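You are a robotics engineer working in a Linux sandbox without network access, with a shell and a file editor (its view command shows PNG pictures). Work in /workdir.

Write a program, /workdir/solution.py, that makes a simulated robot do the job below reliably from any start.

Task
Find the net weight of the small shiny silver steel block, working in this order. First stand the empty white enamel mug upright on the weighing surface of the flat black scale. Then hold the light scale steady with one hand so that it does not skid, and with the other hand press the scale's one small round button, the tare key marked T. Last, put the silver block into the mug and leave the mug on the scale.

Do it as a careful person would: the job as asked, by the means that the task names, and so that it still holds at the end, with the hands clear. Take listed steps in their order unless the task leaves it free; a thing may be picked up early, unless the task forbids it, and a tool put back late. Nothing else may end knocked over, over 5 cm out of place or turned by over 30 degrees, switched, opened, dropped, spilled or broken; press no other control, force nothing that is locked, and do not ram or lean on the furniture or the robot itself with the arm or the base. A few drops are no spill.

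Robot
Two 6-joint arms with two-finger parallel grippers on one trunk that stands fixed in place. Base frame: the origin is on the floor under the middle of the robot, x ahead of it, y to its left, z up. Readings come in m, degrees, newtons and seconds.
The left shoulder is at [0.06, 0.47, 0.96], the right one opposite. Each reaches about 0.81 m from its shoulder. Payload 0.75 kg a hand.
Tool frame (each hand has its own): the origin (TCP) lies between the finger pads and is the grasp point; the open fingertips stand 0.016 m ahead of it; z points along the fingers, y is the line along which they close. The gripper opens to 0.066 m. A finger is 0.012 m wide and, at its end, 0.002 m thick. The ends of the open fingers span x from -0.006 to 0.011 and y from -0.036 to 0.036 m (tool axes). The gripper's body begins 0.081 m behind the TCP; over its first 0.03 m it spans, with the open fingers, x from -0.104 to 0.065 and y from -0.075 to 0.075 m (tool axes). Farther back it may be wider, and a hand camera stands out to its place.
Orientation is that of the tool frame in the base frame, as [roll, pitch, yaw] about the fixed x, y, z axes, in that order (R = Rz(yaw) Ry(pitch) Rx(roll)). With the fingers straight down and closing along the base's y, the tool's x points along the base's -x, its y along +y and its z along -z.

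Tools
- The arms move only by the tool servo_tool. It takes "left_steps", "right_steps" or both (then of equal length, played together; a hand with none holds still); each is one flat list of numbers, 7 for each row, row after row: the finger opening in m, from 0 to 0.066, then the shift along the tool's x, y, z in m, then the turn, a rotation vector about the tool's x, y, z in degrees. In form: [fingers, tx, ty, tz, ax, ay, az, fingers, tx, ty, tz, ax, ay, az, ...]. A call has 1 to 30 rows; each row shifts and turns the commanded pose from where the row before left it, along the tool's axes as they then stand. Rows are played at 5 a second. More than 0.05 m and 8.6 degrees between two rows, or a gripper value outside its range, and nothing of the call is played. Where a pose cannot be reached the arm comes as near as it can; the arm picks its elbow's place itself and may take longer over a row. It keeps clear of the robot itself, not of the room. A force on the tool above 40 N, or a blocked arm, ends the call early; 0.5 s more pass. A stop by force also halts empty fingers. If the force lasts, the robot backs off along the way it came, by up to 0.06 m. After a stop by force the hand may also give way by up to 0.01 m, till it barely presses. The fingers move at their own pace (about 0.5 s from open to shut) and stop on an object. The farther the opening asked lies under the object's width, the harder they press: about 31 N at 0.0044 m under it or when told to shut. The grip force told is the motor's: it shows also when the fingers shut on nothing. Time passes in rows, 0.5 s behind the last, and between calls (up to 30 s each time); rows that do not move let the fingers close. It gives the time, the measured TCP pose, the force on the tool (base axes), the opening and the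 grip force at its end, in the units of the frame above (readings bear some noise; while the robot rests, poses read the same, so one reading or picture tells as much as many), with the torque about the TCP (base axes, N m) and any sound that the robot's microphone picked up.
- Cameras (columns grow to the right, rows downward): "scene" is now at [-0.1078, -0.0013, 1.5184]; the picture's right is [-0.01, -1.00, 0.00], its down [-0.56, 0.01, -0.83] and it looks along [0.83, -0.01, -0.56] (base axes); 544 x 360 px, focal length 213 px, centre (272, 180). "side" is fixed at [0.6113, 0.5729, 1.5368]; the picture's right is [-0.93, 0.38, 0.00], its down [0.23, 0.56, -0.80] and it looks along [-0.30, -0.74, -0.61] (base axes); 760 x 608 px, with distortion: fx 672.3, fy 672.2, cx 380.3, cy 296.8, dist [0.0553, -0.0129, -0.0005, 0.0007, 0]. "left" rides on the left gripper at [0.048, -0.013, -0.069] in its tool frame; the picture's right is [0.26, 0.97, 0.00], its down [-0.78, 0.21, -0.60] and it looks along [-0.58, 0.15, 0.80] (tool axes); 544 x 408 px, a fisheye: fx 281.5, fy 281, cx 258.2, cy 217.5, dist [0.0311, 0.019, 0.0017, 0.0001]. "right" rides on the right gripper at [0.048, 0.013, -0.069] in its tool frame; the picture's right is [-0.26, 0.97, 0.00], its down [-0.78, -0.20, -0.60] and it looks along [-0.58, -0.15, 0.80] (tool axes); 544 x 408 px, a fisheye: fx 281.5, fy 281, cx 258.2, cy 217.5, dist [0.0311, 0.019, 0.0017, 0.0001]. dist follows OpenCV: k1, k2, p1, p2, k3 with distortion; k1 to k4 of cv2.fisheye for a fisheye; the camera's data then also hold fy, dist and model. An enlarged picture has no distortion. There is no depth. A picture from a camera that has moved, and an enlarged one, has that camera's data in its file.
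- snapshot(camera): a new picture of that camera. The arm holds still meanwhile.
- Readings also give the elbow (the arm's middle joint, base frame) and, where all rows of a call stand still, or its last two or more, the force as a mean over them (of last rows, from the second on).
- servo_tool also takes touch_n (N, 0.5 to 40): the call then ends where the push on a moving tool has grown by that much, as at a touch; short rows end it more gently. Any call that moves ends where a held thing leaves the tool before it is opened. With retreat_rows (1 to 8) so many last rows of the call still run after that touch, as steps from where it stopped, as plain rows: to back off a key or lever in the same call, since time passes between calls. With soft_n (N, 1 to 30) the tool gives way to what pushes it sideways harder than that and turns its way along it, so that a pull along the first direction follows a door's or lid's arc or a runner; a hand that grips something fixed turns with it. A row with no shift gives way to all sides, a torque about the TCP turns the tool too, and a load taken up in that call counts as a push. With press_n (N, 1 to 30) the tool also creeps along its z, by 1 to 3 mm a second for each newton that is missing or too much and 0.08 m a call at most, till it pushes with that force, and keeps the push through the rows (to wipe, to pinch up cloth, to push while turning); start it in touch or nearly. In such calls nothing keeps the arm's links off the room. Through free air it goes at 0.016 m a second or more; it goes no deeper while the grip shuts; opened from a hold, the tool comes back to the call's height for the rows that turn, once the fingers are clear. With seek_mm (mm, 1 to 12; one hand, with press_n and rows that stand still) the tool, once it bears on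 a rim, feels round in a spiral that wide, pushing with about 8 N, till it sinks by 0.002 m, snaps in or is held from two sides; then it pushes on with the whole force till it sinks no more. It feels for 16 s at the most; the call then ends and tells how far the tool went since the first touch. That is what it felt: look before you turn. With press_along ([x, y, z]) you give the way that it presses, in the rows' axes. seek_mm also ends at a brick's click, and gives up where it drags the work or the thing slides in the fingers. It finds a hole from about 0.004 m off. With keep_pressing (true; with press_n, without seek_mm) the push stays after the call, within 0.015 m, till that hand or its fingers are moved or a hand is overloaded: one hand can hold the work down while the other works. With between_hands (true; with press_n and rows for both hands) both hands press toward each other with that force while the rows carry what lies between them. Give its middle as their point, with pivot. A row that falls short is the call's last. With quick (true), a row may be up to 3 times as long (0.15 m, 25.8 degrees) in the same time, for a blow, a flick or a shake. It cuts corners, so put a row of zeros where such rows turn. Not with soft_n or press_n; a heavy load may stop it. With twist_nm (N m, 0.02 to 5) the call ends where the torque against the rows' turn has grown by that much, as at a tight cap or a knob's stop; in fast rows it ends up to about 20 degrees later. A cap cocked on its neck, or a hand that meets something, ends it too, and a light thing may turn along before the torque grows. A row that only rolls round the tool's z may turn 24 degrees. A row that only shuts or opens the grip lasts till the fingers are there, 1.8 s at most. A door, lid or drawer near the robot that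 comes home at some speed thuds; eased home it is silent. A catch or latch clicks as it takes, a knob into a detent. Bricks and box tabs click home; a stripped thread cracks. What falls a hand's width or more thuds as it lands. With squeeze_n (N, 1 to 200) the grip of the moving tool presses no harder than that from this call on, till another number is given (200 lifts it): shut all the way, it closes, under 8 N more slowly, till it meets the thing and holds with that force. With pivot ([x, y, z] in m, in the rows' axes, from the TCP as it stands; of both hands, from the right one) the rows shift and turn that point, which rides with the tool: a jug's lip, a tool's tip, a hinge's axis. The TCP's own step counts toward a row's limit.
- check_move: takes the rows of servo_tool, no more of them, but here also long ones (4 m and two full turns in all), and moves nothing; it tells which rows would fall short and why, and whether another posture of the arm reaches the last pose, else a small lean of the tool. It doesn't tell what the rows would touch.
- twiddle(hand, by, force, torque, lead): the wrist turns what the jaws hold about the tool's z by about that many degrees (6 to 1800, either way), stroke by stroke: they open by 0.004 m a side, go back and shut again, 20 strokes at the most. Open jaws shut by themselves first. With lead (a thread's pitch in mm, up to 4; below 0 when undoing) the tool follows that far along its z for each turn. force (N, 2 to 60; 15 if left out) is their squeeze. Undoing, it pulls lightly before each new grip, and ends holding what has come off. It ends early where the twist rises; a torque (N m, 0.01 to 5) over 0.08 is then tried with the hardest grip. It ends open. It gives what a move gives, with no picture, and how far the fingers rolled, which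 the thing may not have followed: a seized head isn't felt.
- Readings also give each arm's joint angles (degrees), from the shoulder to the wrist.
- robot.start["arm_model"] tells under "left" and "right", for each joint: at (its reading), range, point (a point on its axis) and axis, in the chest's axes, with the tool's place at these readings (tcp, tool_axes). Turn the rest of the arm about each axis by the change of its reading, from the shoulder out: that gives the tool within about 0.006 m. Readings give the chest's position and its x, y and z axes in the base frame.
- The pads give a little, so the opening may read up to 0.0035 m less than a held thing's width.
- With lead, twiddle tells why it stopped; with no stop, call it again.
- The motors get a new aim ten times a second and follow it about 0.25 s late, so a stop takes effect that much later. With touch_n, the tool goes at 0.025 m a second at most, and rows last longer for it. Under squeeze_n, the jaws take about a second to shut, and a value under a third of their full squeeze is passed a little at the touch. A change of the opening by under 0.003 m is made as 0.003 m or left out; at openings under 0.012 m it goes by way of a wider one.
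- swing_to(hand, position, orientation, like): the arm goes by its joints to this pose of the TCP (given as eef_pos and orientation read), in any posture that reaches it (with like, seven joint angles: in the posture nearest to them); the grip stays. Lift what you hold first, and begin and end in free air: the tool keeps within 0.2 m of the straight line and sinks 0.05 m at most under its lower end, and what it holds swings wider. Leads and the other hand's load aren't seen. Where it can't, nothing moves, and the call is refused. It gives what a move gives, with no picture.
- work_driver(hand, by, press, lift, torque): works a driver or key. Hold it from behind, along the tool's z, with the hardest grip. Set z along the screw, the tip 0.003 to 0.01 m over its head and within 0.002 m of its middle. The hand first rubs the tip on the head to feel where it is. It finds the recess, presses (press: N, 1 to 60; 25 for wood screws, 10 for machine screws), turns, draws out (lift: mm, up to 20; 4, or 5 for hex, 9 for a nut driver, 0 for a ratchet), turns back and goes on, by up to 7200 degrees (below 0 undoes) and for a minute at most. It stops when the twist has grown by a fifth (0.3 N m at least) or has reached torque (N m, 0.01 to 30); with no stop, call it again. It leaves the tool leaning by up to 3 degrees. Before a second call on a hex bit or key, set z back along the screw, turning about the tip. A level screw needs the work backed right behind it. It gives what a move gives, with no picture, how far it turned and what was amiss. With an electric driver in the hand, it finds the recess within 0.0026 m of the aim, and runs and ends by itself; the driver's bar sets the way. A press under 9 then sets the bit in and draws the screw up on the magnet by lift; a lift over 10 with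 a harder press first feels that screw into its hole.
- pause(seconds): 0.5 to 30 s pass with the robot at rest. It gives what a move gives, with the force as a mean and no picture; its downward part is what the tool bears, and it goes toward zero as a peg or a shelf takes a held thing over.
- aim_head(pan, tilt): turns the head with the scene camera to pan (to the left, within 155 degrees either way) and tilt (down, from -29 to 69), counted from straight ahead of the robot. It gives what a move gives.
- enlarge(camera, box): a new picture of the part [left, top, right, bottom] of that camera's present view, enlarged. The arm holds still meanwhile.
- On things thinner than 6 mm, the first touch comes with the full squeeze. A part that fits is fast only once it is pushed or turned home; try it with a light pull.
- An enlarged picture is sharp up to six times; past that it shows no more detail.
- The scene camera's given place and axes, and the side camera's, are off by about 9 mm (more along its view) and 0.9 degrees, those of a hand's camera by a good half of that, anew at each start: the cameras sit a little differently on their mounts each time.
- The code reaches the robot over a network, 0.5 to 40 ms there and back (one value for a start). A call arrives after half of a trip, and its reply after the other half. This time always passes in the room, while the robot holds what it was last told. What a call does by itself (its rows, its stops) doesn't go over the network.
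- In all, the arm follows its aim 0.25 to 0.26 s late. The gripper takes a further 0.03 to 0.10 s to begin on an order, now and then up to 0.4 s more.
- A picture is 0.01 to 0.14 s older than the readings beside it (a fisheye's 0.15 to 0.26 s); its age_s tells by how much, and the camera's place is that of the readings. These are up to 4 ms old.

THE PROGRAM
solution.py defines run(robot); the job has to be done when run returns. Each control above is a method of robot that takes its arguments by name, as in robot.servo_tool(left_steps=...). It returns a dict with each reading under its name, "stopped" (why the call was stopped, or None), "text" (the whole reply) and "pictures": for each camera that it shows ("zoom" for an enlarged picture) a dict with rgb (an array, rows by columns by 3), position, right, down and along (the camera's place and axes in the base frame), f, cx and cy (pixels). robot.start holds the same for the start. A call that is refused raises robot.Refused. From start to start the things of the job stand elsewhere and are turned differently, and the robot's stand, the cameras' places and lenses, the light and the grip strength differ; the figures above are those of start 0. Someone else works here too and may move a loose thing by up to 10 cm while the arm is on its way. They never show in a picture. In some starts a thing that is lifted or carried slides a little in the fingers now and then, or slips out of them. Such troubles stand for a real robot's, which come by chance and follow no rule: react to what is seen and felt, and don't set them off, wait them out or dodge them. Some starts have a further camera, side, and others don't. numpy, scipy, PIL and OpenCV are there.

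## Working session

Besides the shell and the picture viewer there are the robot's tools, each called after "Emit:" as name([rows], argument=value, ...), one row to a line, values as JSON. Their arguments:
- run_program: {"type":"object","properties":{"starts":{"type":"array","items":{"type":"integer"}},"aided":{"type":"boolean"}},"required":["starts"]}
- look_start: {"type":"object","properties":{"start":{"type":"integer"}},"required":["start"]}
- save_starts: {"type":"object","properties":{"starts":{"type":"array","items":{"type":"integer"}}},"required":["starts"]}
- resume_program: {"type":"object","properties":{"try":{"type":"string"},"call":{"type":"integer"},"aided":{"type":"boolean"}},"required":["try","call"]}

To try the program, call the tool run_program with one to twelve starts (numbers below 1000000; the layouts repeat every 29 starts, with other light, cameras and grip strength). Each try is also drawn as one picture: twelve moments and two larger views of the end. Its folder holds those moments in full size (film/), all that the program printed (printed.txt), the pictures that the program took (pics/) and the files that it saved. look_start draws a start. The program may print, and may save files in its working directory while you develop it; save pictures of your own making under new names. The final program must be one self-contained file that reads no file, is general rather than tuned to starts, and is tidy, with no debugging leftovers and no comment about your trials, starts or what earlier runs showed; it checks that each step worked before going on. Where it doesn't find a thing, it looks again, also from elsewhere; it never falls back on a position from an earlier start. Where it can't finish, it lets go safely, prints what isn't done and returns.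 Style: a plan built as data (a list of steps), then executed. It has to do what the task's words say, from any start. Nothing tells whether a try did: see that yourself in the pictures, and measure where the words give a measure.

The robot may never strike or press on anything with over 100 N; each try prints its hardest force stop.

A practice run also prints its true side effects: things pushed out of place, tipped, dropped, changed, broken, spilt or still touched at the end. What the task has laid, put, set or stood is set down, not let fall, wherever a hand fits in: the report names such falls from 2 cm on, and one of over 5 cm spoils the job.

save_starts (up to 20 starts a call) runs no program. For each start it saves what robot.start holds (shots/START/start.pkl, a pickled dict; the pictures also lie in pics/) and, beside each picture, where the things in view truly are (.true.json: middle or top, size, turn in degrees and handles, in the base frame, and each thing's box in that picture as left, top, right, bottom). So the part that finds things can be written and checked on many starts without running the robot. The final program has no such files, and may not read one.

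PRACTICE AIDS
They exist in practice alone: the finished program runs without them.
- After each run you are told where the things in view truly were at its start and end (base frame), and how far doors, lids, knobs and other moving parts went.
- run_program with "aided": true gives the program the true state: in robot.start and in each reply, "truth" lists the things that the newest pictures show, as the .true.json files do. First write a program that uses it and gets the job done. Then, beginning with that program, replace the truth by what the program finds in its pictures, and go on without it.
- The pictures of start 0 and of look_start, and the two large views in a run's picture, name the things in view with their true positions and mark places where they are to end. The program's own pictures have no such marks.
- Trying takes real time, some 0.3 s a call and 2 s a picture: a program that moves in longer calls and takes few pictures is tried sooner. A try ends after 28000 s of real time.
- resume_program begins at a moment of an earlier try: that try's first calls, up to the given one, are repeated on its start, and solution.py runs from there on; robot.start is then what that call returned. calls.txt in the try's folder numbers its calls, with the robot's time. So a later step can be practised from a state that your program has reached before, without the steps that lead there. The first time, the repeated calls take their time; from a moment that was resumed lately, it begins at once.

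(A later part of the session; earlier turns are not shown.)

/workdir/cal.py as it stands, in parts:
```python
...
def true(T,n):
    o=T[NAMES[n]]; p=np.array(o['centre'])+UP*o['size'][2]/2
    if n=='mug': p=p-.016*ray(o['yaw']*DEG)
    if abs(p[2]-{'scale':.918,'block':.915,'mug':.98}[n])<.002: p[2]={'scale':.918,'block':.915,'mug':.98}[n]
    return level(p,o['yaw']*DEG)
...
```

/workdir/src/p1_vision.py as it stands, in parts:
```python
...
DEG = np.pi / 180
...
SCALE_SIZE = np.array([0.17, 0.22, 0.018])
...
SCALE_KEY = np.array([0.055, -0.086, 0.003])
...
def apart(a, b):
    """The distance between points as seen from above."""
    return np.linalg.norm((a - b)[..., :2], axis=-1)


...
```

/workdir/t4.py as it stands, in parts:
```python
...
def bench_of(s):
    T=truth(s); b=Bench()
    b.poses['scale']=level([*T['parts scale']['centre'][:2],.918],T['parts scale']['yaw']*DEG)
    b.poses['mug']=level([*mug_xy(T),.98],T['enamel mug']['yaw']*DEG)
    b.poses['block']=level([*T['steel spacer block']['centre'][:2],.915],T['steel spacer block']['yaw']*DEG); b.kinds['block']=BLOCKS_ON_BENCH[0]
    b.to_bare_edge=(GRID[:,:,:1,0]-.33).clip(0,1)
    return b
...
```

```bash
cd /workdir && cat src/p3_bench.py
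```

```text
# ------------------------------------------------------------------------------------------- bench

HOVER, MUG_HOVER = 0.045, 0.08
GRID_STEP = 0.01
GRID = lattice(np.arange(0.2, 0.85, GRID_STEP), np.arange(-0.55, 0.6, GRID_STEP), BENCH_Z + np.arange(0, 0.3, GRID_STEP))

Choice = namedtuple("Choice", "cost index")


def least(costs, count):
    """The indices of the least finite costs, that many at most."""
    return np.argsort(costs)[:min(count, np.isfinite(costs).sum())]


class Bench:
    """What is known of the things on the bench, as the hand that last looked at the scale sees it."""

    def __init__(self):
        self.poses, self.kinds = {}, {"scale": SCALE, "mug": MUG}
        self.end_evidence = 0.0
        self.grid_corner = GRID[0, 0, 0]
        self.to_clutter = self.to_bare_edge = np.ones(GRID.shape[:3])

    @property
    def z(self):
        return self.poses["scale"].p[2] - SCALE_SIZE[2] if "scale" in self.poses else BENCH_Z

    def shift(self, by):
        self.poses = {name: pose.shifted(by) for name, pose in self.poses.items()}
        self.grid_corner = self.grid_corner + by

    def without(self, name):
        rest = copy(self)
        rest.poses = {other: pose for other, pose in self.poses.items() if other != name}
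        return rest

    def on_scale(self, place, margin=0.0):
        return (np.abs(self.poses["scale"].inverse()(place)[:2]) < SCALE_SIZE[:2] / 2 - margin).all()

    def ground(self, place):
        """The height of what a thing at this place stands on."""
        return self.z + SCALE_SIZE[2] * self.on_scale(place)

    def hide(self, view, name):
        if name in self.poses:
            outline, height = self.kinds[name].edges[0], self.kinds[name].size[2]
            top = self.poses[name](outline.points + 0.004 * outline.outward)
            view.hide(np.vstack([top + 0.003 * UP, top - height * UP]))
        if name == "mug" and name in self.poses:
            view.hide(self.poses[name](box_points((0.04, -0.013, -0.07), (0.08, 0.013, -0.005))))

    def right_way_round(self, view, scale):
        """The scale's pose with the display at the end that this and all earlier pictures speak for."""
        ends = [scale, scale * level((0, 0, 0), np.pi)]
        if "scale" in self.poses and np.cos(scale.yaw - self.poses["scale"].yaw) < 0:
            ends.reverse()
        total = self.end_evidence + display_evidence(view, ends[0]) - display_evidence(view, ends[1])
        self.end_evidence = abs(total)
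        return ends[int(total < 0)]

    def map_clutter(self, view):
        """Takes as clutter whatever could stand, from the bench up, behind the bulky things in the view."""
        mark_bench(view)
        bulky, wood = (view.at(name, GRID.reshape(len(GRID), -1, 3)).reshape(GRID.shape[:3]) > 0.5 for name in ("bulky", "wood"))
        standing = np.cumprod(bulky, axis=2).astype(bool)
        standing[-1, -1] = True
        self.grid_corner = GRID[0, 0, 0]
        self.to_clutter = GRID_STEP * distance_transform_edt(~standing)
        self.to_bare_edge = GRID_STEP * distance_transform_edt(wood[:, :, :1])

    def lookup(self, table, points):
        return map_coordinates(table, np.moveaxis((points - self.grid_corner) / GRID_STEP, -1, 0), order=1, mode="nearest")

    def distances(self, points):
        """How far the points are from each of the things."""
        found = {"bench": points[..., 2] - self.z}
        for name, pose in self.poses.items():
            local, size = pose.inverse()(points), self.kinds[name].size
            if name == "mug":
                wall = np.abs(np.hypot(local[..., 0], local[..., 1]) - (MUG_OUTER + MUG_INNER) / 2) - 0.002
                found["mug"] = np.hypot(np.maximum(wall, 0), np.maximum(local[..., 2], 0))
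                found["handle"] = box_distance(local, (0.059, 0, -0.038), np.array([0.017, 0.009, 0.03]))
            else:
                found[name] = box_distance(local, -UP * size[2] / 2, size / 2)
        return found

    def crowding(self, arm, poses, opening, touched=(), other=None):
        """The cost of how near the arm comes to things, in the poses and on its way down to them."""
        stages = [arm.shape(stage, opening) for stage in (poses, backed_off(poses, HOVER), arm.within_reach(poses.shifted(0.09 * UP), EASY_REACH))]
        cost = np.zeros(len(poses.p))
        for points, comfort, exempt in zip((np.hstack(part) for part in zip(*stages)), (0.012, 0.025), (("bench", *touched), ())):
            for name, distance in self.distances(points).items():
                if name not in exempt:
                    cost += 4 * ramp(distance.min(axis=1), comfort * (0.5 if name == "bench" else 1), 0.001)
            overlap = np.maximum(1 - self.lookup(self.to_clutter, points) / (comfort + 0.015), 0) ** 2
            cost += 6 * overlap.max(axis=1) + 30 * overlap.mean(axis=1)
            if other is not None:
                cost += 4 * ramp(cKDTree(other).query(points, distance_upper_bound=0.08)[0].min(axis=1).clip(0, 1), 0.07, 0.025)
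        return cost

    def cheapest(self, arm, poses, cost, opening, hover=HOVER, **surroundings):
        """The pose with the least sum of the given cost, the arm's strain and its crowding."""
        cost = cost + arm.effort(poses, hover)
        order = least(cost, len(cost))
        best = Choice(np.inf, 0)
        for first in range(0, len(order), 150):
            chunk = order[first:first + 150]
            if cost[chunk[0]] >= best.cost:
                break
            total = cost[chunk] + self.crowding(arm, poses[chunk], opening, **surroundings)
            best = min(best, Choice(total.min(), chunk[total.argmin()]))
        return best


# ---------------------------------------------------------------------------------------- planning

HEADINGS = np.arange(0, 360, 10) * DEG
RELEASE_PLAY = 0.006

# Grips are tool poses in the frame of the thing that they hold. A move's goal is a tool pose in the frame of
# the scale, or of the mug where the block goes into it. Pinches and presses are in the scale's frame too.
Grips = namedtuple("Grips", "poses widths opening cost")
Move = namedtuple("Move", "cost arm grip width opening goal")
Tare = namedtuple("Tare", "cost holder pinch presser press")


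def plan_view(bench, arm, target, distance):
    """A pose from which the hand's camera sees the target steeply and past the fingers and the mug; or None."""
    heading, pitch, slant, farther = combinations(HEADINGS[::2], np.arange(-20, 61, 10) * DEG,
                                                  np.array([15, 22, 29]) * DEG, [1, 1.25, 1.6, 2.1])
    sight = np.column_stack([-np.sin(slant), 0 * slant, np.cos(slant)])
    poses = anchored(attitude(heading, pitch), arm.mount.pose.p + sight * distance * farther[:, None], target)
    cameras = poses(arm.mount.pose.p)
    cost = 8 * ramp(angle_between(unit(cameras - target), UP), 0, 75 * DEG) + 1.5 * (farther - 1)
    cost += ramp(poses.p[:, 2], target[2] + 0.08, target[2] + 0.04)
    if "mug" in bench.poses and apart(bench.poses["mug"].p, target) > MUG_OUTER:
        line = np.linspace(target, cameras, 12, axis=1)
        cost += 5 * np.maximum(1 - bench.distances(line)["mug"].min(axis=1) / 0.03, 0)
    choice = bench.cheapest(arm, poses, cost, WIDE, hover=0)
    return poses[choice.index] if choice.cost < np.inf else None


def rim_grips():
    """Pinches of the mug's wall, with the part of the fingers below the rim centred on the tangent."""
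    heading, pitch, side = combinations(HEADINGS, np.array([-24, -12, 0, 12, 22, 30, 37]) * DEG, [1, -1])
    R = attitude(heading, pitch)
    tips = 0.04 * side[:, None] * R[..., 1] + (0.0215 * np.tan(pitch) - 0.002)[:, None] * ray(heading) - 0.022 * UP
    return Grips(anchored(R, TIP, tips), np.full(len(R), 0.006), 0.044, (pitch / (30 * DEG)) ** 2)


def block_grips(size):
    """Grips across the block; slanted ones let it hang lower than the fingers later on."""
    quarter, pitch = combinations(np.arange(4), np.array([-40, -25, 0, 25, 38, 50]) * DEG)
    heading, slant = quarter * np.pi / 2, np.sin(pitch)
    tips = -0.004 * slant[:, None] * ray(heading) + (0.005 * np.abs(slant) - 0.012)[:, None] * UP
    widths = size[1 - quarter % 2]
    return Grips(anchored(attitude(heading, pitch), TIP, tips), widths, min(size[1] + 0.028, WIDE), 60 * (widths - size[1]))


def usable_grips(bench, arm, name):
    """The grips by which the arm can take a thing, with all that they cost."""
    grips = rim_grips() if name == "mug" else block_grips(bench.kinds[name].size)
    poses = bench.poses[name] * grips.poses
    cost = grips.cost + arm.effort(poses, HOVER)
    usable = np.isfinite(cost)
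    if usable.any():
        cost[usable] += bench.crowding(arm, poses[usable], grips.opening, touched=[name])
    usable = np.isfinite(cost)
    return Grips(grips.poses[usable], grips.widths[usable], grips.opening, cost[usable])


def plan_move(bench, arm, name, spots, spot_cost):
    """The best way for the arm to take a thing and stand it on one of the spots, turned any way."""
    grips = usable_grips(bench, arm, name)
    slants = grips.poses.R[:, 2, 0].round(2)
    shortlist = [i for slant in np.unique(slants) for i in least(np.where(slants == slant, grips.cost, np.inf), 6)]
    grip, spot, yaw = combinations(shortlist, least(spot_cost, 30), HEADINGS)
    if not len(grip):
        return Move(np.inf, arm, *[None] * 4)
    R = turn(UP * yaw[:, None])
    tops = spots[spot] + UP * bench.kinds[name].size[2]
    goals = Pose(tops + (R @ grips.poses.p[grip][..., None])[..., 0], R @ grips.poses.R[grip])
    cost, rest = grips.cost[grip] + spot_cost[spot], bench.without(name)
    if name == "mug":
        handles = tops + 0.075 * ray(yaw) - 0.05 * UP
        cost += 2 * ramp(apart(handles, bench.poses["scale"](SCALE_KEY)), 0.12, 0)
        cost += 3 * ramp(np.minimum(rest.lookup(rest.to_clutter, handles), 0.03), 0.03, -0.001)
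    cost, i = rest.cheapest(arm, goals, cost, grips.opening)
    return Move(cost, arm, grips.poses[grip[i]], grips.widths[grip[i]], grips.opening, bench.poses["scale"].inverse() * goals[i])


def plan_mug_to_pan(bench, arm):
    radius, angle = combinations([0, 0.01, 0.018], np.arange(0, 360, 45) * DEG)
    offsets = np.unique(radius[:, None] * ray(angle), axis=0)
    return plan_move(bench, arm, "mug", bench.poses["scale"](SCALE_PAN + offsets), 1.5 * ramp(apart(offsets, 0), 0, 0.019))


def plan_hand_over(bench, arm, name, taker):
    """A move of the thing to a free spot where the other arm reaches it well; the mug may wait on the scale."""
    spots = GRID[::2, ::2, 0].reshape(-1, 3) - GRID[0, 0, 0] + bench.grid_corner
    radius = bench.kinds[name].size[0] / 2
    cost = 3 * ramp(bench.lookup(bench.to_bare_edge, spots) - radius, 0.04, 0.0)
    for other, distance in bench.without(name).distances(spots + 0.01 * UP).items():
        if other != "bench":
            cost += 3 * ramp(distance - radius, 0.04, 0.012)
    if name == "mug":
        local = box_points([-0.036, -0.055, 0], [0.036, 0.061, 0], (5, 7, 1))
        spots = np.vstack([spots, bench.poses["scale"](local)])
        cost = np.append(cost, 1 + ramp(apart(local, SCALE_KEY) - radius, 0.05, 0.025))
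    cost += sum(3 * ramp(apart(spots, each.shoulder), 0.5, 0.675) for each in (arm, taker))
    return plan_move(bench, arm, name, spots, cost)


def lowest_fit(grip, width, size, pitch):
    """The tool's place, from the middle of the rim, that brings a held block lowest into the mug at heading nil."""
    R = attitude(0.0, pitch)
    fingers = finger_points(width + RELEASE_PLAY, 50).reshape(-1, 3) @ R.T
    block = grip.inverse()(box_points(-size / [2, 2, 1], size * [0.5, 0.5, 0])) @ R.T
    way_out = backed_off(Pose(R=R), 1).p
    for rim in np.arange(block[:, 2].min() + MUG_DEPTH - 0.004, block[:, 2].mean(), -0.002):
        inside = np.vstack([fingers[fingers[:, 2] < rim], block])
        entering = inside + np.maximum(rim - inside[:, 2:], 0) * way_out / way_out[2]
        middle, radius = cv2.minEnclosingCircle(np.vstack([inside, entering])[:, :2].astype(np.float32))
        if radius < MUG_INNER - 0.0015:
            return -np.array([*middle, rim]), MUG_DEPTH - rim + block[:, 2].mean() - BLOCK_SIZES[0][2] / 2
    return 0 * UP, np.inf


def plan_block_to_mug(bench, arm):
    """The grip on the block and the pose in the mug that leave it the least way to fall."""
    grips, pitches = usable_grips(bench, arm, "block"), np.arange(-32, 41, 8) * DEG
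    if not len(grips.cost):
        return Move(np.inf, arm, *[None] * 4)
    fits = [lowest_fit(grip, width, bench.kinds["block"].size, pitch)
            for grip, width in zip(grips.poses, grips.widths) for pitch in pitches]
    grip, pitch, heading = combinations(np.arange(len(grips.cost)), pitches, HEADINGS)
    places, falls = (np.repeat(values, len(HEADINGS), axis=0) for values in zip(*fits))
    goals = Pose(bench.poses["mug"].p + (turn(UP * heading[:, None]) @ places[..., None])[..., 0], attitude(heading, pitch))
    cost = grips.cost[grip] + 6 * ramp(falls, 0.015, 0.052)
    cost, i = bench.without("block").cheapest(arm, goals, cost, 0.03, hover=MUG_HOVER, touched=["mug"])
    return Move(cost, arm, grips.poses[grip[i]], grips.widths[grip[i]], grips.opening, bench.poses["mug"].inverse() * goals[i])


def corner_pinches():
    """Pinches across the corners of the scale's plate, which do not weigh on it, in the scale's frame."""
    corner, skew, pitch, lift = combinations(np.arange(4), np.arange(-25, 26, 5) * DEG,
                                             np.array([-20, 0, 10, 20, 30, 40, 48, 54, 59, 63]) * DEG, [0, 0.004, 0.007])
    signs = np.array([[1, 1, 0], [-1, 1, 0], [-1, -1, 0], [1, -1, 0]])[corner]
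    span = 0.046 - 0.006 * np.abs(pitch)
    cut = np.column_stack([np.sin(np.pi / 4 + skew), np.cos(np.pi / 4 + skew), 0 * skew])
    middles = signs * (SCALE_SIZE / 2 - 0.001 - cut * span[:, None] / 2) + UP * (lift[:, None] - 0.002)
    poses = anchored(attitude(bearing(-signs * cut[:, [1, 0, 2]]), pitch), [-0.0033, 0, 0.011], middles)
    cost = 2 * (skew / (25 * DEG)) ** 2 + (pitch / (50 * DEG)) ** 2 + 200 * lift + np.where(lift > 0.008 * np.abs(pitch), np.inf, 0)
    return poses, cost, corner


def key_presses():
    """Poses with the lowest edge of the shut fingers on the middle of the key, in the scale's frame."""
    heading, pitch, bank = combinations(HEADINGS[::2], np.arange(-30, 61, 10) * DEG, np.arange(-40, 41, 10) * DEG)
    R = attitude(heading, pitch, bank)
    edges = TIP + np.clip(pitch / (10 * DEG), -1, 1)[:, None] * [0.005, 0, 0]
    return anchored(R, edges, SCALE_KEY), 3 * ramp(angle_between(R[..., 2], -UP), 0, 62 * DEG)


def plan_tare(bench, holder, presser):
    """The best corner for one hand to hold and the best way for the other to get at the key."""
    scale, (pinches, pinch_cost, corner), (presses, press_cost) = bench.poses["scale"], corner_pinches(), key_presses()
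    best = Tare(np.inf, holder, None, presser, None)
    for c in range(4):
        hold = bench.cheapest(holder, scale * pinches, np.where(corner == c, pinch_cost, np.inf), WIDE, touched=["scale"])
        if hold.cost < best.cost:
            other = np.vstack(holder.shape(scale * pinches[hold.index], WIDE))
            press = bench.cheapest(presser, scale * presses, press_cost, 0.03, touched=["scale"], other=other)
            if hold.cost + press.cost < best.cost:
                best = Tare(hold.cost + press.cost, holder, pinches[hold.index], presser, presses[press.index])
    return best
```

```bash
cd /workdir && cat src/p4_job.py
```

```text
# --------------------------------------------------------------------------------------------- job

HEAD_AIMS = ((5, 46), (-20, 50), (30, 50))
LIGHT_SQUEEZE = 4

Load = namedtuple("Load", "arm move origin")


class Job:
    """The steps of the job, and the looking and handling that they are made of."""

    def __init__(self, robot):
        self.robot, self.bench = robot, Bench()
        self.arms = [Arm(robot, side) for side in SHOULDERS]
        self.head_aim = self.overview = self.load = self.weight = None
        self.key_pressed = self.block_released = False

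    # Looking with the head.

    def turn_head(self, aim):
        if aim != self.head_aim:
            self.robot.aim_head(pan=aim[0], tilt=aim[1])
            self.head_aim, self.overview = aim, self.robot.snapshot(camera="scene")["pictures"]["scene"]

    def head_view(self, points, correction=Pose()):
        """An enlarged picture from the head that takes in the points."""
        pixels = View(self.overview, correction * camera_of(self.overview)).project(points)
        full = np.array(self.overview["rgb"].shape[1::-1])
        half = full / 2 * np.clip((np.ptp(pixels, axis=0) / full).max(), 1 / 6, 1)
        middle = np.clip((pixels.min(axis=0) + pixels.max(axis=0)) / 2, half, full - half)
        picture = self.robot.enlarge(camera="scene", box=[*map(float, [*middle - half, *middle + half])])["pictures"]["zoom"]
        return View(picture, correction * camera_of(picture))

    def survey(self):
        """Finds the scale, the mug, the clutter and the block afresh, with the arms out of the way."""
        for aim in HEAD_AIMS:
            self.turn_head(aim)
            view = self.head_view(WORK_MIDDLE + box_points([-0.2, -0.36, 0], [0.27, 0.36, 0]))
            if self.find_scale(view, WORK_MIDDLE, WORK_SPAN):
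                break
        else:
            self.search("scale", self.find_scale)
        bench = self.bench
        if not self.find_mug(view, WORK_MIDDLE, WORK_SPAN):
            self.search("mug", self.find_mug)
        bench.hide(view, "scale")
        bench.hide(view, "mug")
        bench.map_clutter(view)
        self.find_block(view, WORK_MIDDLE, WORK_SPAN)

    def find_scale(self, view, middle, span):
        """Also sets the view's camera right, by the scale lying level on the bench."""
        found = locate(view, SCALE, middle + UP * SCALE_SIZE[2], span, rise=0.015, tilt=0.012)
        if found:
            scale = self.bench.right_way_round(view, found.pose)
            self.bench.poses["scale"] = level([*scale.p[:2], BENCH_Z + SCALE_SIZE[2]], scale.yaw)
            view.camera = self.bench.poses["scale"] * scale.inverse() * view.camera
        return bool(found)

    def find_mug(self, view, middle, span):
        bench = self.bench
        for ground in (bench.z + SCALE_SIZE[2], bench.z):
            found = locate(view, MUG, np.array([*middle[:2], ground + MUG_HEIGHT]), span)
            if found and (ground == bench.z or bench.on_scale(found.pose.p)):
                known = bench.poses.get("mug")
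                unmoved = known is not None and ground > bench.z and apart(known.p, found.pose.p) < 0.04
                bench.poses["mug"] = level(found.pose.p, known.yaw if unmoved else handle_bearing(view, found.pose.p))
                return True
        return False

    def find_block(self, view, middle, span):
        """Seeks the block lying flat first, then on a side, then on the scale."""
        bench = self.bench
        bench.poses.pop("block", None)
        for kind in BLOCKS_ON_BENCH:
            found = locate(view, kind, np.array([*middle[:2], bench.z + kind.size[2]]), span)
            if found and bench.lookup(bench.to_clutter, found.pose.p[None])[0] > 0.015:
                bench.poses["block"], bench.kinds["block"] = level(found.pose.p, found.pose.yaw), kind
                return True
        return False

    # Looking with a hand.

    def look_from_above(self, arm, target, distance):
        pose = plan_view(self.bench, arm, target, distance)
        if pose is None:
            raise Setback(f"the {arm.side} hand can't get a view of its work")
        arm.travel(pose, WIDE)

    def search(self, name, find):
        """Looks for a thing from above, spot by spot."""
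        for x, y in ((0.42, 0.1), (0.6, 0.15), (0.45, 0.3), (0.42, -0.12), (0.58, -0.12)):
            arm, spot = self.arms[int(y < 0)], np.array([x, y, BENCH_Z])
            self.stand_back(but=arm)
            self.look_from_above(arm, spot, 0.25)
            if find(arm.view(), spot, (0.16, 0.16)):
                return
        raise Setback(f"the {name} was not found")

    def measure(self, arm, name, other=None):
        """Measures the scale, if it shows, and the named thing with the hand's camera; returns the view."""
        bench, view = self.bench, arm.view()
        if other:
            for points in (*finger_points(other.width), HAND_BODY):
                view.hide(other.pose(points))
        if self.load:
            view.hide((arm.pose * self.load.move.grip.inverse())(box_points([-0.024, -0.019, -0.019], [0.024, 0.019, 0.004])))
        seen = {"scale"} if self.measure_scale(arm, view, name == "scale") else set()
        for thing in sorted({name, "mug"} - {"scale"}):
            found = relocate(view, bench.kinds[thing], bench.poses[thing], 0.005)
            if found:
                bench.poses[thing] = level(found.pose.p, (found.pose if thing == "block" else bench.poses[thing]).yaw)
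                seen.add(thing)
        if name not in seen:
            raise Setback(f"the {name} is not where it was")
        return view

    def measure_scale(self, arm, view, needed):
        """The scale lies level, so a good sight of it also tells how the hand truly leans."""
        bench, known = self.bench, self.bench.poses["scale"]
        clear = view.copy()
        bench.hide(clear, "mug")
        found = relocate(clear, SCALE, known, arm.lean_doubt())
        if found and found.count > 0.45 * len(SCALE.edges[0].points):
            found = fit(clear, SCALE.edges, bench.right_way_round(clear, found.pose), [0.02] * 3 + [0.1] * 3, (5, 3, 3))
            arm.learn_lean(found, found.pose.yaw + np.sin(2 * (known.yaw - found.pose.yaw)) / 2)
            found = found._replace(pose=arm.camera * view.camera.inverse() * found.pose)
            view.camera = clear.camera = arm.camera
        elif not (found and needed):
            return False
        scale = fit(clear, SCALE.edges, level(found.pose.p, found.pose.yaw), [0.01, 0.01, 0.004, 0.001, 0.001, 0.02], (8, 5, 3)).pose
        bench.shift(scale.p - known.p)
        bench.poses["scale"] = level(scale.p, scale.yaw)
        return True

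    def inspect(self, arm, name):
        pose = self.bench.poses[name]
        self.look_from_above(arm, pose.p, {"scale": 0.22, "mug": 0.17, "block": 0.17}[name])
        return self.measure(arm, name)

    def close_in(self, arm, name, relative, hover=HOVER, other=None):
        """Hovers near a pose that is given in a thing's frame, measures the thing again and returns the pose."""
        planned = self.bench.poses[name] * relative
        arm.travel(backed_off(planned, hover), None if self.load else WIDE)
        self.measure(arm, name, other)
        goal = self.bench.poses[name] * relative
        if apart(goal.p, planned.p) > 0.02:
            raise Setback(f"the {name} has been moved")
        return goal

    # Handling.

    def pick(self, name, move):
        arm = move.arm
        goal = self.close_in(arm, name, move.grip)
        arm.grip(move.opening)
        if arm.approach(goal) > 0.005:
            raise Setback(f"the fingers met something on their way to the {name}")
        arm.grip(0)
        self.load = Load(arm, move, goal)
        self.check_load(name)

    def check_load(self, name):
        arm, move, _ = self.load
        if not -0.0045 < arm.width - move.width < 0.008:
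            raise Setback(f"the {name} is not in the fingers")

    def carry(self, name):
        """Takes the load low over the bench to its goal and stands it there."""
        arm, move, origin = self.load
        goal = self.bench.poses["scale"] * move.goal
        carry_z = self.bench.z + 0.045 + self.bench.kinds[name].size[2] + move.grip.p[2]
        start, end = (pose.shifted(UP * (carry_z - pose.p[2])) for pose in (origin, goal))
        for station in (start, *arm.between(start, end, 0.02)[::-4][::-1]):
            arm.nudge(station, pace=0.02)
            self.check_load(name)
        self.set_down(goal)
        self.bench.poses[name] = goal * move.grip.inverse()

    def set_down(self, goal):
        arm, move, _ = self.load
        arm.approach(goal.shifted(-0.002 * UP))
        self.load = None
        arm.grip(min(move.width + 0.024, WIDE))

    def hand_over(self, name, taker):
        """Has the other arm bring a thing within the taker's reach."""
        arm = self.other(taker)
        self.inspect(arm, "scale")
        self.inspect(arm, name)
        move = feasible(plan_hand_over(self.bench, arm, name, taker), f"the {name} is out of reach")
        self.pick(name, move)
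        self.carry(name)
        arm.park()

    def other(self, arm):
        return self.arms[arm is self.arms[0]]

    def stand_back(self, but=None):
        """Lets go of everything, with what is still held put back where it came from, and parks the arms."""
        if self.load and self.load.arm.width > 0.002:
            self.load.arm.travel(backed_off(self.load.origin, 0.02), pace=0.02)
            self.set_down(self.load.origin)
        self.load = None
        for arm in self.arms:
            if arm is not but:
                if arm.squeeze != FULL_SQUEEZE:
                    arm.grip(WIDE)
                arm.park()

    # The steps.

    def mug_stands(self):
        off = self.bench.poses["scale"].inverse()(self.bench.poses["mug"].p) - SCALE_PAN
        return np.abs(off[:2]).max() < 0.026

    def stand_mug(self):
        bench = self.bench
        move = min((plan_mug_to_pan(bench, arm) for arm in self.arms), key=lambda m: m.cost)
        arm = move.arm
        if move.cost > 4:
            arm = min(self.arms, key=lambda a: apart(a.shoulder, bench.poses["scale"](SCALE_PAN)))
            self.hand_over("mug", arm)
        self.inspect(arm, "scale")
        self.inspect(arm, "mug")
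        move = feasible(plan_mug_to_pan(bench, arm), "the mug can't be brought to the scale")
        self.pick("mug", move)
        self.key_pressed = False
        self.carry("mug")

    def is_tared(self):
        return self.key_pressed

    def tare(self):
        bench = self.bench
        plan = min((plan_tare(bench, arm, self.other(arm)) for arm in self.arms), key=lambda p: p.cost)
        _, holder, _, presser, _ = feasible(plan, "the two hands can't both reach the scale")
        self.inspect(presser, "scale")
        presser.park()
        self.inspect(holder, "scale")
        plan = feasible(plan_tare(bench, holder, presser), "the two hands can't both reach the scale")
        if holder.approach(self.close_in(holder, "scale", plan.pinch)) > 0.005:
            raise Setback("the fingers met something on their way to the scale's corner")
        holder.grip(0, LIGHT_SQUEEZE)
        press = self.close_in(presser, "scale", plan.press, other=holder)
        if not self.mug_stands():
            raise Setback("the mug has been moved")
        presser.grip(0)
        self.check_hold(holder)
        clicks = presser.clicks
        presser.approach(press.shifted(0.002 * UP))
        for _ in range(6):
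            if presser.clicks == clicks and presser.reading.p[2] - presser.aim.p[2] < 0.008:
                presser.nudge(press.shifted(-0.002 * UP))
        self.check_hold(holder)
        self.key_pressed = presser.clicks > clicks
        presser.park()
        if not self.key_pressed:
            raise Setback("the tare key did not click")

    def check_hold(self, holder):
        holder.take(self.robot.pause(seconds=0.5))
        if not 0.015 < holder.width < WIDE - 0.003:
            raise Setback("the fingers don't hold the scale")

    def block_is_in(self):
        return self.block_released

    def put_block(self):
        bench = self.bench
        if "block" not in bench.poses:
            self.search("block", self.find_block)
        move = min((plan_block_to_mug(bench, arm) for arm in self.arms), key=lambda m: m.cost)
        arm = move.arm
        if move.cost > 12:
            arm = min(self.arms, key=lambda a: apart(a.shoulder, bench.poses["mug"].p))
            self.hand_over("block", arm)
        self.stand_back(but=arm)
        self.inspect(arm, "scale")
        self.inspect(arm, "block")
        move = feasible(plan_block_to_mug(bench, arm), "the block can't be brought to the mug")
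        self.pick("block", move)
        goal = self.close_in(arm, "mug", move.goal, hover=MUG_HOVER)
        self.check_load("block")
        if arm.approach(goal, stages=(0.055, 0.03, 0.01, 0)) > 0.015:
            raise Setback("the block did not go into the mug")
        self.check_load("block")
        self.load = None
        arm.grip(arm.width + RELEASE_PLAY)
        self.block_released = True
        arm.go(backed_off(arm.aim, 0.03), pace=0.01)


def feasible(plan, trouble):
    if plan.cost == np.inf:
        raise Setback(trouble)
    return plan


Step = namedtuple("Step", "words do done tries")

PLAN = [
    Step("stand the mug on the scale", Job.stand_mug, Job.mug_stands, 6),
    Step("hold the scale and press its tare key", Job.tare, Job.is_tared, 4),
    Step("put the block into the mug", Job.put_block, Job.block_is_in, 6),
]


def run(robot):
    job, tried, left = Job(robot), Counter(), PLAN
    while left and tried[left[0]] < left[0].tries:
        try:
            job.stand_back()
            job.survey()
            left = list(dropwhile(lambda step: step.done(job), PLAN))
            if left:
                tried[left[0]] += 1
                left[0].do(job)
        except (Setback, robot.Refused) as trouble:
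            print(f"Trying to {left[0].words}: {trouble}")
    job.stand_back()
    if left:
        print("Not done:", "; ".join(step.words for step in left))
    else:
        print("Done.")
```

```bash
cd /workdir && cat t4.py && cat e9.py && cat dev.py && cat truth.py
```

```text
import sys
exec(''.join(open('src/'+f).read() for f in('p1_vision.py','p2_arm.py','p3_bench.py')))
from truth import *; from data import mug_xy; import time
np.set_printoptions(precision=1,suppress=True,linewidth=170)
class R: start=start(0)
L,Rt=Arm(R,'left'),Arm(R,'right')
def desc(a,P):
    if P is None: return '-'
    j=a.posture(P); z=P.R[:,2]
    return '%s[t%d r%d s%.3f]'%(a.side[0],angle_between(z,-UP)/DEG,j.angles[5]/DEG,j.stretch)
def bench_of(s):
    T=truth(s); b=Bench()
    b.poses['scale']=level([*T['parts scale']['centre'][:2],.918],T['parts scale']['yaw']*DEG)
    b.poses['mug']=level([*mug_xy(T),.98],T['enamel mug']['yaw']*DEG)
    b.poses['block']=level([*T['steel spacer block']['centre'][:2],.915],T['steel spacer block']['yaw']*DEG); b.kinds['block']=BLOCKS_ON_BENCH[0]
    b.to_bare_edge=(GRID[:,:,:1,0]-.33).clip(0,1)
    return b
if __name__=='__main__':
  for s in map(int,sys.argv[1:]) if sys.argv[1:] else range(29):
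    t0=time.time(); b=bench_of(s); out=[s]
    m=min((plan_mug_to_pan(b,a) for a in(L,Rt)),key=lambda m:m.cost)
    if m.cost>4:
        out+=['direct %.1f'%m.cost]; m=plan_hand_over(b,Rt,'mug',L); out+=['relay %.1f'%m.cost]
        b.poses['mug']=b.poses['scale']*m.goal*m.grip.inverse(); m=plan_mug_to_pan(b,L)
    out+=['mug %.1f'%m.cost,desc(m.arm,b.poses['mug']*m.grip)]
    b.poses['mug']=b.poses['scale']*m.goal*m.grip.inverse()
    t=min((plan_tare(b,*p) for p in((L,Rt),(Rt,L))),key=lambda m:m.cost); S=b.poses['scale']
    out+=['tare %.1f'%t.cost]+([desc(t.holder,S*t.pinch),desc(t.presser,S*t.press)] if t.cost<np.inf else [])
    m=min((plan_block_to_mug(b,a) for a in(L,Rt)),key=lambda m:m.cost)
    out+=['block %.1f'%m.cost]+([desc(m.arm,b.poses['block']*m.grip),desc(m.arm,b.poses['mug']*m.goal),'fall %d'%(((b.poses['mug']*m.goal*m.grip.inverse())([0,0,-.0075])[2]-.929)*1000)] if m.cost<np.inf else [])
    print(*out,'%.1fs'%(time.time()-t0))
def _exp(robot):
    job = Job(robot); job.stand_back(); job.survey(); L, R = job.arms; bench = job.bench
    def grams():
        o = _T['parts scale']; S = level([*o['centre'][:2], .918], o['yaw'] * DEG)
        v = job.head_view(S(SCALE_DISPLAY + box_points(-.04, [.04, .04, .04])))
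        e = SCALE.edges[1]; kind = Kind('d', SCALE_SIZE, [e._replace(points=e.points - SCALE_DISPLAY)], np.zeros(1), .001)
        c = [fit(v, kind.edges, P, [.01, .01, .001, .01, .01, .05], (6, 4, 3)) for P in likely_poses(v, kind, S(SCALE_DISPLAY), (.04, .04), np.array([S.yaw]))]
        return read_display(v, max(c, key=lambda f: f.count).pose * Pose(-SCALE_DISPLAY))
    def rep(a):
        g = grams(); o = _T['parts scale']; r = _LOG[-1][3]
        return '%sg (%d %d %d w%.1f)' % (g, o['centre'][0] * 1e3, o['centre'][1] * 1e3, o['foot_top_z'][1] * 1e3, a.width * 1e3)
    for a, pitches in ((R, (30, 40, 48, 54)), (L, (0, 10, 20, 30))):
        job.stand_back(); job.inspect(a, 'scale')
        for pitch in pitches:
            for dz in (0, .002):
                try:
                    P, cost, corner = corner_pinches(); t = angle_between(P.R[:, :, 2], -UP) / DEG
                    ch = bench.cheapest(a, bench.poses['scale'] * P, np.where((corner < 2) & (abs(t - pitch) < 1), cost, np.inf), WIDE, touched=['scale'])
                    if ch.cost == np.inf: continue
                    a.approach(job.close_in(a, 'scale', P[ch.index].shifted(UP * dz))); a.settle()
                    out = [rep(a)]; a.grip(0, 2.5); out.append(rep(a))
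                    for k in range(2): a.take(robot.pause(seconds=3)); out.append(rep(a))
                    _say('READ', a.side[0], pitch, dz, *out)
                except Setback as e: pass
                a.grip(WIDE); a.nudge(backed_off(a.pose, .045))
def run(robot):
    try: _exp(_Proxy(robot))
    finally: _pk.dump(_LOG, open('log.pkl', 'wb'))


# ======================================================================================= DEV ONLY
import pickle as _pk, time as _time, traceback as _tb
np.set_printoptions(precision=1, suppress=True, linewidth=200)
_T = {}; _LOG = []; _now = [0]
def _say(*a): open('notes.txt', 'a').write('%3d %5.1f ' % (len(_LOG), _now[0]) + ' '.join(str(v) for v in a) + '\n')
def _things(r):
    t = r.get('truth') or []
    return {o['name']: o for o in (t['things'] if isinstance(t, dict) and 'things' in t else t)}
def _true(name):
    o = _T.get({'scale': 'parts scale', 'mug': 'enamel mug', 'block': 'steel spacer block'}[name])
    if not o: return None
    p = np.array(o['centre']) + UP * o['size'][2] / 2
    if name == 'mug': p = p - .016 * ray(o['yaw'] * DEG)
    return level(p, o['yaw'] * DEG)
class _Proxy:
    def __init__(s, r): s._r = r; s.start = r.start; s.Refused = r.Refused; _T.update(_things(r.start))
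    def __getattr__(s, n):
        f = getattr(s._r, n)
        def g(**k):
            try: r = f(**k)
            except s._r.Refused as e: _say('REFUSED', n, e); raise
            _T.update(_things(r)); _now[0] = r.get('t', _now[0])
            keep = dict(r)
            if n not in ('snapshot', 'enlarge'): keep.pop('pictures', None)
            _LOG.append((n, '', k, keep))
            if r.get('stopped') or 'heard' in r.get('text', ''): _say('   !!', n, r.get('stopped'), r['text'].partition('heard')[2][:60].replace('\n', ' '))
            return r
        return g
def _wrap(cls, name, after):
    f = getattr(cls, name)
    def g(*a, **k):
        out = f(*a, **k); after(out, *a, **k); return out
    setattr(cls, name, g)
def _desc(a, P):
    j = a.posture(P); return '%s[t%d r%d s%.3f]' % (a.side[0], angle_between(P.R[:, 2], -UP) / DEG, j.angles[5] / DEG, j.stretch)
def _errs(job):
    out = []
    for n, P in job.bench.poses.items():
        t = _true(n)
        if t is not None:
            m = 180 if n == 'block' else 360
            out += [n, (P.p - t.p) * 1e3, '%.1f' % (((P.yaw - t.yaw) / DEG + m / 2) % m - m / 2)]
        else: out += [n, P.p * 1e3]
    return out
_wrap(Arm, 'nudge', lambda o, a, goal, *x, **k: _say('     nudge', a.side[0], 'miss', (a.pose(TIP) - goal(TIP)) * 1e3, 'sag', (a.reading.p - a.aim.p) * 1e3, 'rot', turn_of(a.pose.R @ goal.R.T) / DEG, 'F', _LOG[-1][3][a.side + '_wrist_force'], 'w', a.width))
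_wrap(Arm, 'travel', lambda o, a, goal, *x, **k: _say('   travel', _desc(a, goal), goal.p * 1e3, 'sag', (a.reading.p - a.aim.p) * 1e3, 'rot', turn_of(a.pose.R @ goal.R.T) / DEG))
_wrap(Arm, 'grip', lambda o, a, *x, **k: _say('   grip', a.side[0], x, 'w', a.width, _LOG[-1][3][a.side + '_gripper_force'], 'sag', (a.reading.p - a.aim.p) * 1e3))
_wrap(Arm, 'learn_lean', lambda o, a, seen, yaw: _say('     lean', a.side[0], 'seen', turn_of(turn(UP * yaw) @ seen.pose.R.T) / DEG, 'sd', np.sqrt(np.diag(seen.covariance)[3:]) / DEG, 'offs', a.offsets / DEG))
_wrap(Job, 'survey', lambda o, j: _say('SURVEY', *_errs(j), 'end %.1f' % j.bench.end_evidence))
_wrap(Job, 'measure', lambda o, j, a, n, *x, **k: _say('  MEASURE', a.side[0], n, *_errs(j)))
_best_fit = best_fit
def best_fit(view, kind, poses, spread):
    poses = list(poses); f = _best_fit(view, kind, poses, spread)
    _LOG.append(('locate', kind.name, dict(camera=(view.camera.p, view.camera.R), poses=[(P.p, P.R) for P in poses], spread=spread, size=kind.size, clear=np.packbits(view.maps['clear'] > 0)), dict(points=None if not f else view.project(f.pose(np.vstack([e.points for e in kind.edges]))))))
    _say('     locate', kind.name, f and '%.2f %d/%d sd %.1f' % (f.share, f.count, len(kind.edges[0].points), 1e3 * np.trace(f.covariance[:2, :2]) ** .5)); return f
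_feasible = feasible
def feasible(plan, trouble):
    _say('  plan', type(plan).__name__, '%.1f' % plan.cost, *(['goal t%d' % (angle_between(plan.goal.R[:, 2], -UP) / DEG), 'grip t%d' % (angle_between(plan.grip.R[:, 2], -UP) / DEG)] if isinstance(plan, Move) and plan.cost < np.inf else []))
    return _feasible(plan, trouble)
_init = Setback.__init__
def _sb(s, *a): _init(s, *a); _say('SETBACK', *a)
Setback.__init__ = _sb
_run = run
def run(robot):
    try: _run(_Proxy(robot))
    except Exception: _say(_tb.format_exc()); raise
    finally: _say('END'); _pk.dump(_LOG, open('log.pkl', 'wb'))
import json,glob,pickle,numpy as np
def truth(s):
    T={}
    for f in sorted(glob.glob(f'/workdir/shots/{s}/pics/*.true.json')):
        for t in json.load(open(f))['things']:
            T.setdefault(t['name'],t)
    return T
def start(s): return pickle.load(open(f'/workdir/shots/{s}/start.pkl','rb'))
```

```bash
cd /workdir && python3 -c "
import json,glob
f=sorted(glob.glob('shots/5/pics/*scene*.true.json'))[0]
d=json.load(open(f))
print(json.dumps(d)[:2500])
"; ls runs | tail -30
```

```text
{"time_s": 0.0, "things": [{"name": "enamel mug", "centre": [0.436, 0.097, 0.94], "size": [0.118, 0.086, 0.08], "yaw": 95.0, "tilt": 0, "foot_top_z": [0.9, 0.98], "handles": [[0.43, 0.154, 0.951]], "box": [239, 159, 271, 190]}, {"name": "parts scale pan", "top": [0.549, 0.311, 0.918], "size": [0.146, 0.14], "yaw": -3.0}, {"name": "parts scale", "centre": [0.548, 0.293, 0.909], "size": [0.17, 0.22, 0.018], "yaw": -3.0, "tilt": 0, "foot_top_z": [0.9, 0.918], "box": [181, 145, 241, 175]}, {"name": "parts scale tare button", "centre": [0.598, 0.204, 0.919], "handles": [[0.598, 0.204, 0.921]], "moves": "slides", "axis": [0.0, 0.0, -1.0], "now": -0.0, "shut_open": [0.0, 0.002]}, {"name": "steel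 spacer block", "centre": [0.311, 0.262, 0.907], "size": [0.04, 0.03, 0.015], "yaw": 94.0, "tilt": 0, "foot_top_z": [0.9, 0.915], "box": [197, 201, 211, 210]}, {"name": "wire splice with sleeve", "centre": [0.4, -0.45, 0.907], "size": [0.14, 0.014, 0.014], "yaw": 100.0, "tilt": 0, "foot_top_z": [0.9, 0.914], "box": [385, 192, 423, 198]}, {"name": "tapper spindle", "centre": [0.46, -0.71, 1.06], "moves": "slides", "axis": [0.0, 0.0, -1.0], "now": 0.0, "shut_open": [0.0, 0.012]}, {"name": "tinned lug on a board", "centre": [0.4, -0.27, 0.911], "size": [0.08, 0.06, 0.021], "yaw": -90.0, "tilt": 0, "foot_top_z": [0.9, 0.921], "box": [342, 185, 368, 200]}, {"name": "tapper crank", "centre": [0.46, -0.769, 1.151], "handles": [[0.46, -0.785, 1.17]], "moves": "turns", "axis": [0.0, 0.0, -1.0], "pivot": [0.46, -0.71, 1.13], "now": 0.0, "shut_open": [0.0, 4320.0]}, {"name": "solder spool", "centre": [0.5, -0.303, 0.914], "size": [0.109, 0.044, 0.028], "yaw": -90.0, "tilt": 0, "foot_top_z": [0.9, 0.928], "box": [343, 166, 365, 179]}, {"name": "dial gauge plunger", "centre": [0.55, -0.19, 1.054], "handles": [[0.55, -0.19, 1.083]], "moves": "slides", "axis": [0.0, 0.0, 1.0], "now": -0.0, "shut_open": [0.0, 0.03], "box": [328, 125, 340, 160]}, {"name": "finishing rag", "centre": [0.533, 0.464, 0.902], "corners": [[0.46, 0.508, 0.901], [0.46, 0.431, 0.901], [0.613, 0.428, 0.901], [0.609, 0.507, 0.902]], "top_z": 0.913, "own_corners": [[0.613, 0.428, 0.901], [0.609, 0.428, 0.903], [0.46, 0.431, 0.901], [0.457, 0.434, 0.901]], "lies_open": 0.55, "box": [154, 150, 187, 175]}, {"name": "marker drawer", "centre": [0.476, -0.548, 0.765], "handles": [[0.281, -0.548, 0.788]], "moves": "slides", "axis": [-1.0, 0.0, 0.0], "now": 0.0, "shut_open": [0.0, 0.328], "box": [360, 228, 487, 245]}, {"name"
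006_start2
007_start100
007_start101
007_start102
007_start103
007_start104
007_start105
007_start106
007_start107
007_start108
007_start109
007_start110
007_start111
008_start36
008_start7
009_start22
010_start14
011_start22
011_start51
011_start80
012_start1
013_start0
013_start4
014_start0
014_start4
015_start19
015_start4
016_start19
017_start19
018_start14
```

```bash
cd /workdir && cat > t6.py <<'E'
from t4 import *
for s in range(29):
    b=bench_of(s); S=b.poses['scale']
    pts={'key':SCALE_KEY,'stripL':[-.06,-.086,0],'stripR':[.04,-.068,0]}
    o=[s,'S %.3f %.3f yaw %d'%(*S.p[:2],S.yaw/DEG)]
    for a in (L,Rt):
        o+=[a.side[0]]+['%s %.3f'%(k,apart(S(np.array(v)),a.shoulder)) for k,v in pts.items()]
        c=S(np.array([[1,1,0],[-1,1,0],[-1,-1,0],[1,-1,0]])*(SCALE_SIZE/2-.015))
        o+=['cor %d %.3f'%(apart(c,a.shoulder).argmin(),apart(c,a.shoulder).min())]
    print(*o)
E
python3 t6.py
```

```text
0 S 0.515 0.124 yaw -103 l key 0.523 stripL 0.469 stripR 0.530 cor 2 0.457 r key 0.665 stripL 0.774 stripR 0.685 cor 3 0.648
1 S 0.520 0.180 yaw -25 l key 0.614 stripL 0.504 stripR 0.595 cor 1 0.470 r key 0.725 stripL 0.702 stripR 0.738 cor 2 0.692
2 S 0.537 0.056 yaw 7 l key 0.732 stripL 0.663 stripR 0.709 cor 1 0.514 r key 0.703 stripL 0.609 stripR 0.700 cor 2 0.596
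3 S 0.506 0.082 yaw 134 l key 0.551 stripL 0.663 stripR 0.562 cor 0 0.521 r key 0.803 stripL 0.791 stripR 0.783 cor 1 0.610
4 S 0.470 0.130 yaw -173 l key 0.433 stripL 0.521 stripR 0.456 cor 3 0.416 r key 0.761 stripL 0.831 stripR 0.755 cor 0 0.609
5 S 0.548 0.293 yaw -3 l key 0.600 stripL 0.497 stripR 0.580 cor 1 0.430 r key 0.863 stripL 0.801 stripR 0.869 cor 2 0.789
6 S 0.533 0.240 yaw -2 l key 0.614 stripL 0.516 stripR 0.592 cor 1 0.427 r key 0.814 stripL 0.748 stripR 0.819 cor 2 0.736
7 S 0.445 0.186 yaw 76 l key 0.543 stripL 0.581 stripR 0.530 cor 0 0.365 r key 0.840 stripL 0.734 stripR 0.820 cor 1 0.670
8 S 0.511 0.127 yaw 116 l key 0.565 stripL 0.661 stripR 0.567 cor 0 0.464 r key 0.850 stripL 0.803 stripR 0.827 cor 1 0.632
9 S 0.593 0.109 yaw 97 l key 0.679 stripL 0.748 stripR 0.673 cor 0 0.526 r key 0.888 stripL 0.820 stripR 0.865 cor 1 0.669
10 S 0.507 0.270 yaw -105 l key 0.419 stripL 0.398 stripR 0.432 cor 2 0.389 r key 0.791 stripL 0.904 stripR 0.809 cor 3 0.774
11 S 0.510 0.078 yaw -113 l key 0.538 stripL 0.497 stripR 0.548 cor 2 0.486 r key 0.636 stripL 0.749 stripR 0.654 cor 3 0.619
12 S 0.519 0.093 yaw 89 l key 0.633 stripL 0.699 stripR 0.626 cor 0 0.476 r key 0.824 stripL 0.742 stripR 0.801 cor 1 0.613
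13 S 0.377 0.103 yaw 89 l key 0.510 stripL 0.587 stripR 0.505 cor 0 0.371 r key 0.746 stripL 0.652 stripR 0.724 cor 1 0.550
14 S 0.549 0.086 yaw 91 l key 0.661 stripL 0.726 stripR 0.653 cor 0 0.504 r key 0.839 stripL 0.761 stripR 0.816 cor 1 0.625
15 S 0.516 0.184 yaw -56 l key 0.563 stripL 0.452 stripR 0.553 cor 2 0.440 r key 0.698 stripL 0.744 stripR 0.720 cor 3 0.684
16 S 0.548 0.104 yaw -162 l key 0.508 stripL 0.583 stripR 0.531 cor 3 0.492 r key 0.759 stripL 0.851 stripR 0.759 cor 0 0.645
17 S 0.533 0.082 yaw 99 l key 0.636 stripL 0.714 stripR 0.632 cor 0 0.497 r key 0.828 stripL 0.760 stripR 0.805 cor 1 0.609
18 S 0.547 0.043 yaw 155 l key 0.575 stripL 0.688 stripR 0.593 cor 3 0.559 r key 0.776 stripL 0.808 stripR 0.761 cor 0 0.596
19 S 0.525 0.188 yaw 176 l key 0.458 stripL 0.567 stripR 0.479 cor 3 0.441 r key 0.856 stripL 0.910 stripR 0.846 cor 0 0.688
20 S 0.506 0.199 yaw 10 l key 0.621 stripL 0.545 stripR 0.598 cor 1 0.407 r key 0.788 stripL 0.701 stripR 0.788 cor 2 0.687
21 S 0.515 0.131 yaw 73 l key 0.635 stripL 0.669 stripR 0.621 cor 0 0.456 r key 0.837 stripL 0.734 stripR 0.816 cor 1 0.659
22 S 0.412 0.120 yaw -88 l key 0.488 stripL 0.394 stripR 0.485 cor 2 0.381 r key 0.596 stripL 0.699 stripR 0.618 cor 3 0.578
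23 S 0.513 0.069 yaw -96 l key 0.575 stripL 0.500 stripR 0.577 cor 2 0.487 r key 0.612 stripL 0.713 stripR 0.634 cor 3 0.594
24 S 0.600 0.105 yaw -114 l key 0.581 stripL 0.558 stripR 0.594 cor 2 0.549 r key 0.711 stripL 0.823 stripR 0.730 cor 3 0.695
25 S 0.607 0.145 yaw 180 l key 0.547 stripL 0.652 stripR 0.568 cor 3 0.530 r key 0.856 stripL 0.927 stripR 0.851 cor 0 0.706
26 S 0.514 0.103 yaw 86 l key 0.630 stripL 0.689 stripR 0.621 cor 0 0.466 r key 0.826 stripL 0.738 stripR 0.803 cor 1 0.621
27 S 0.489 0.084 yaw 66 l key 0.646 stripL 0.679 stripR 0.631 cor 0 0.466 r key 0.779 stripL 0.672 stripR 0.759 cor 1 0.613
28 S 0.539 0.272 yaw 2 l key 0.607 stripL 0.510 stripR 0.585 cor 1 0.419 r key 0.849 stripL 0.778 stripR 0.853 cor 2 0.765
```

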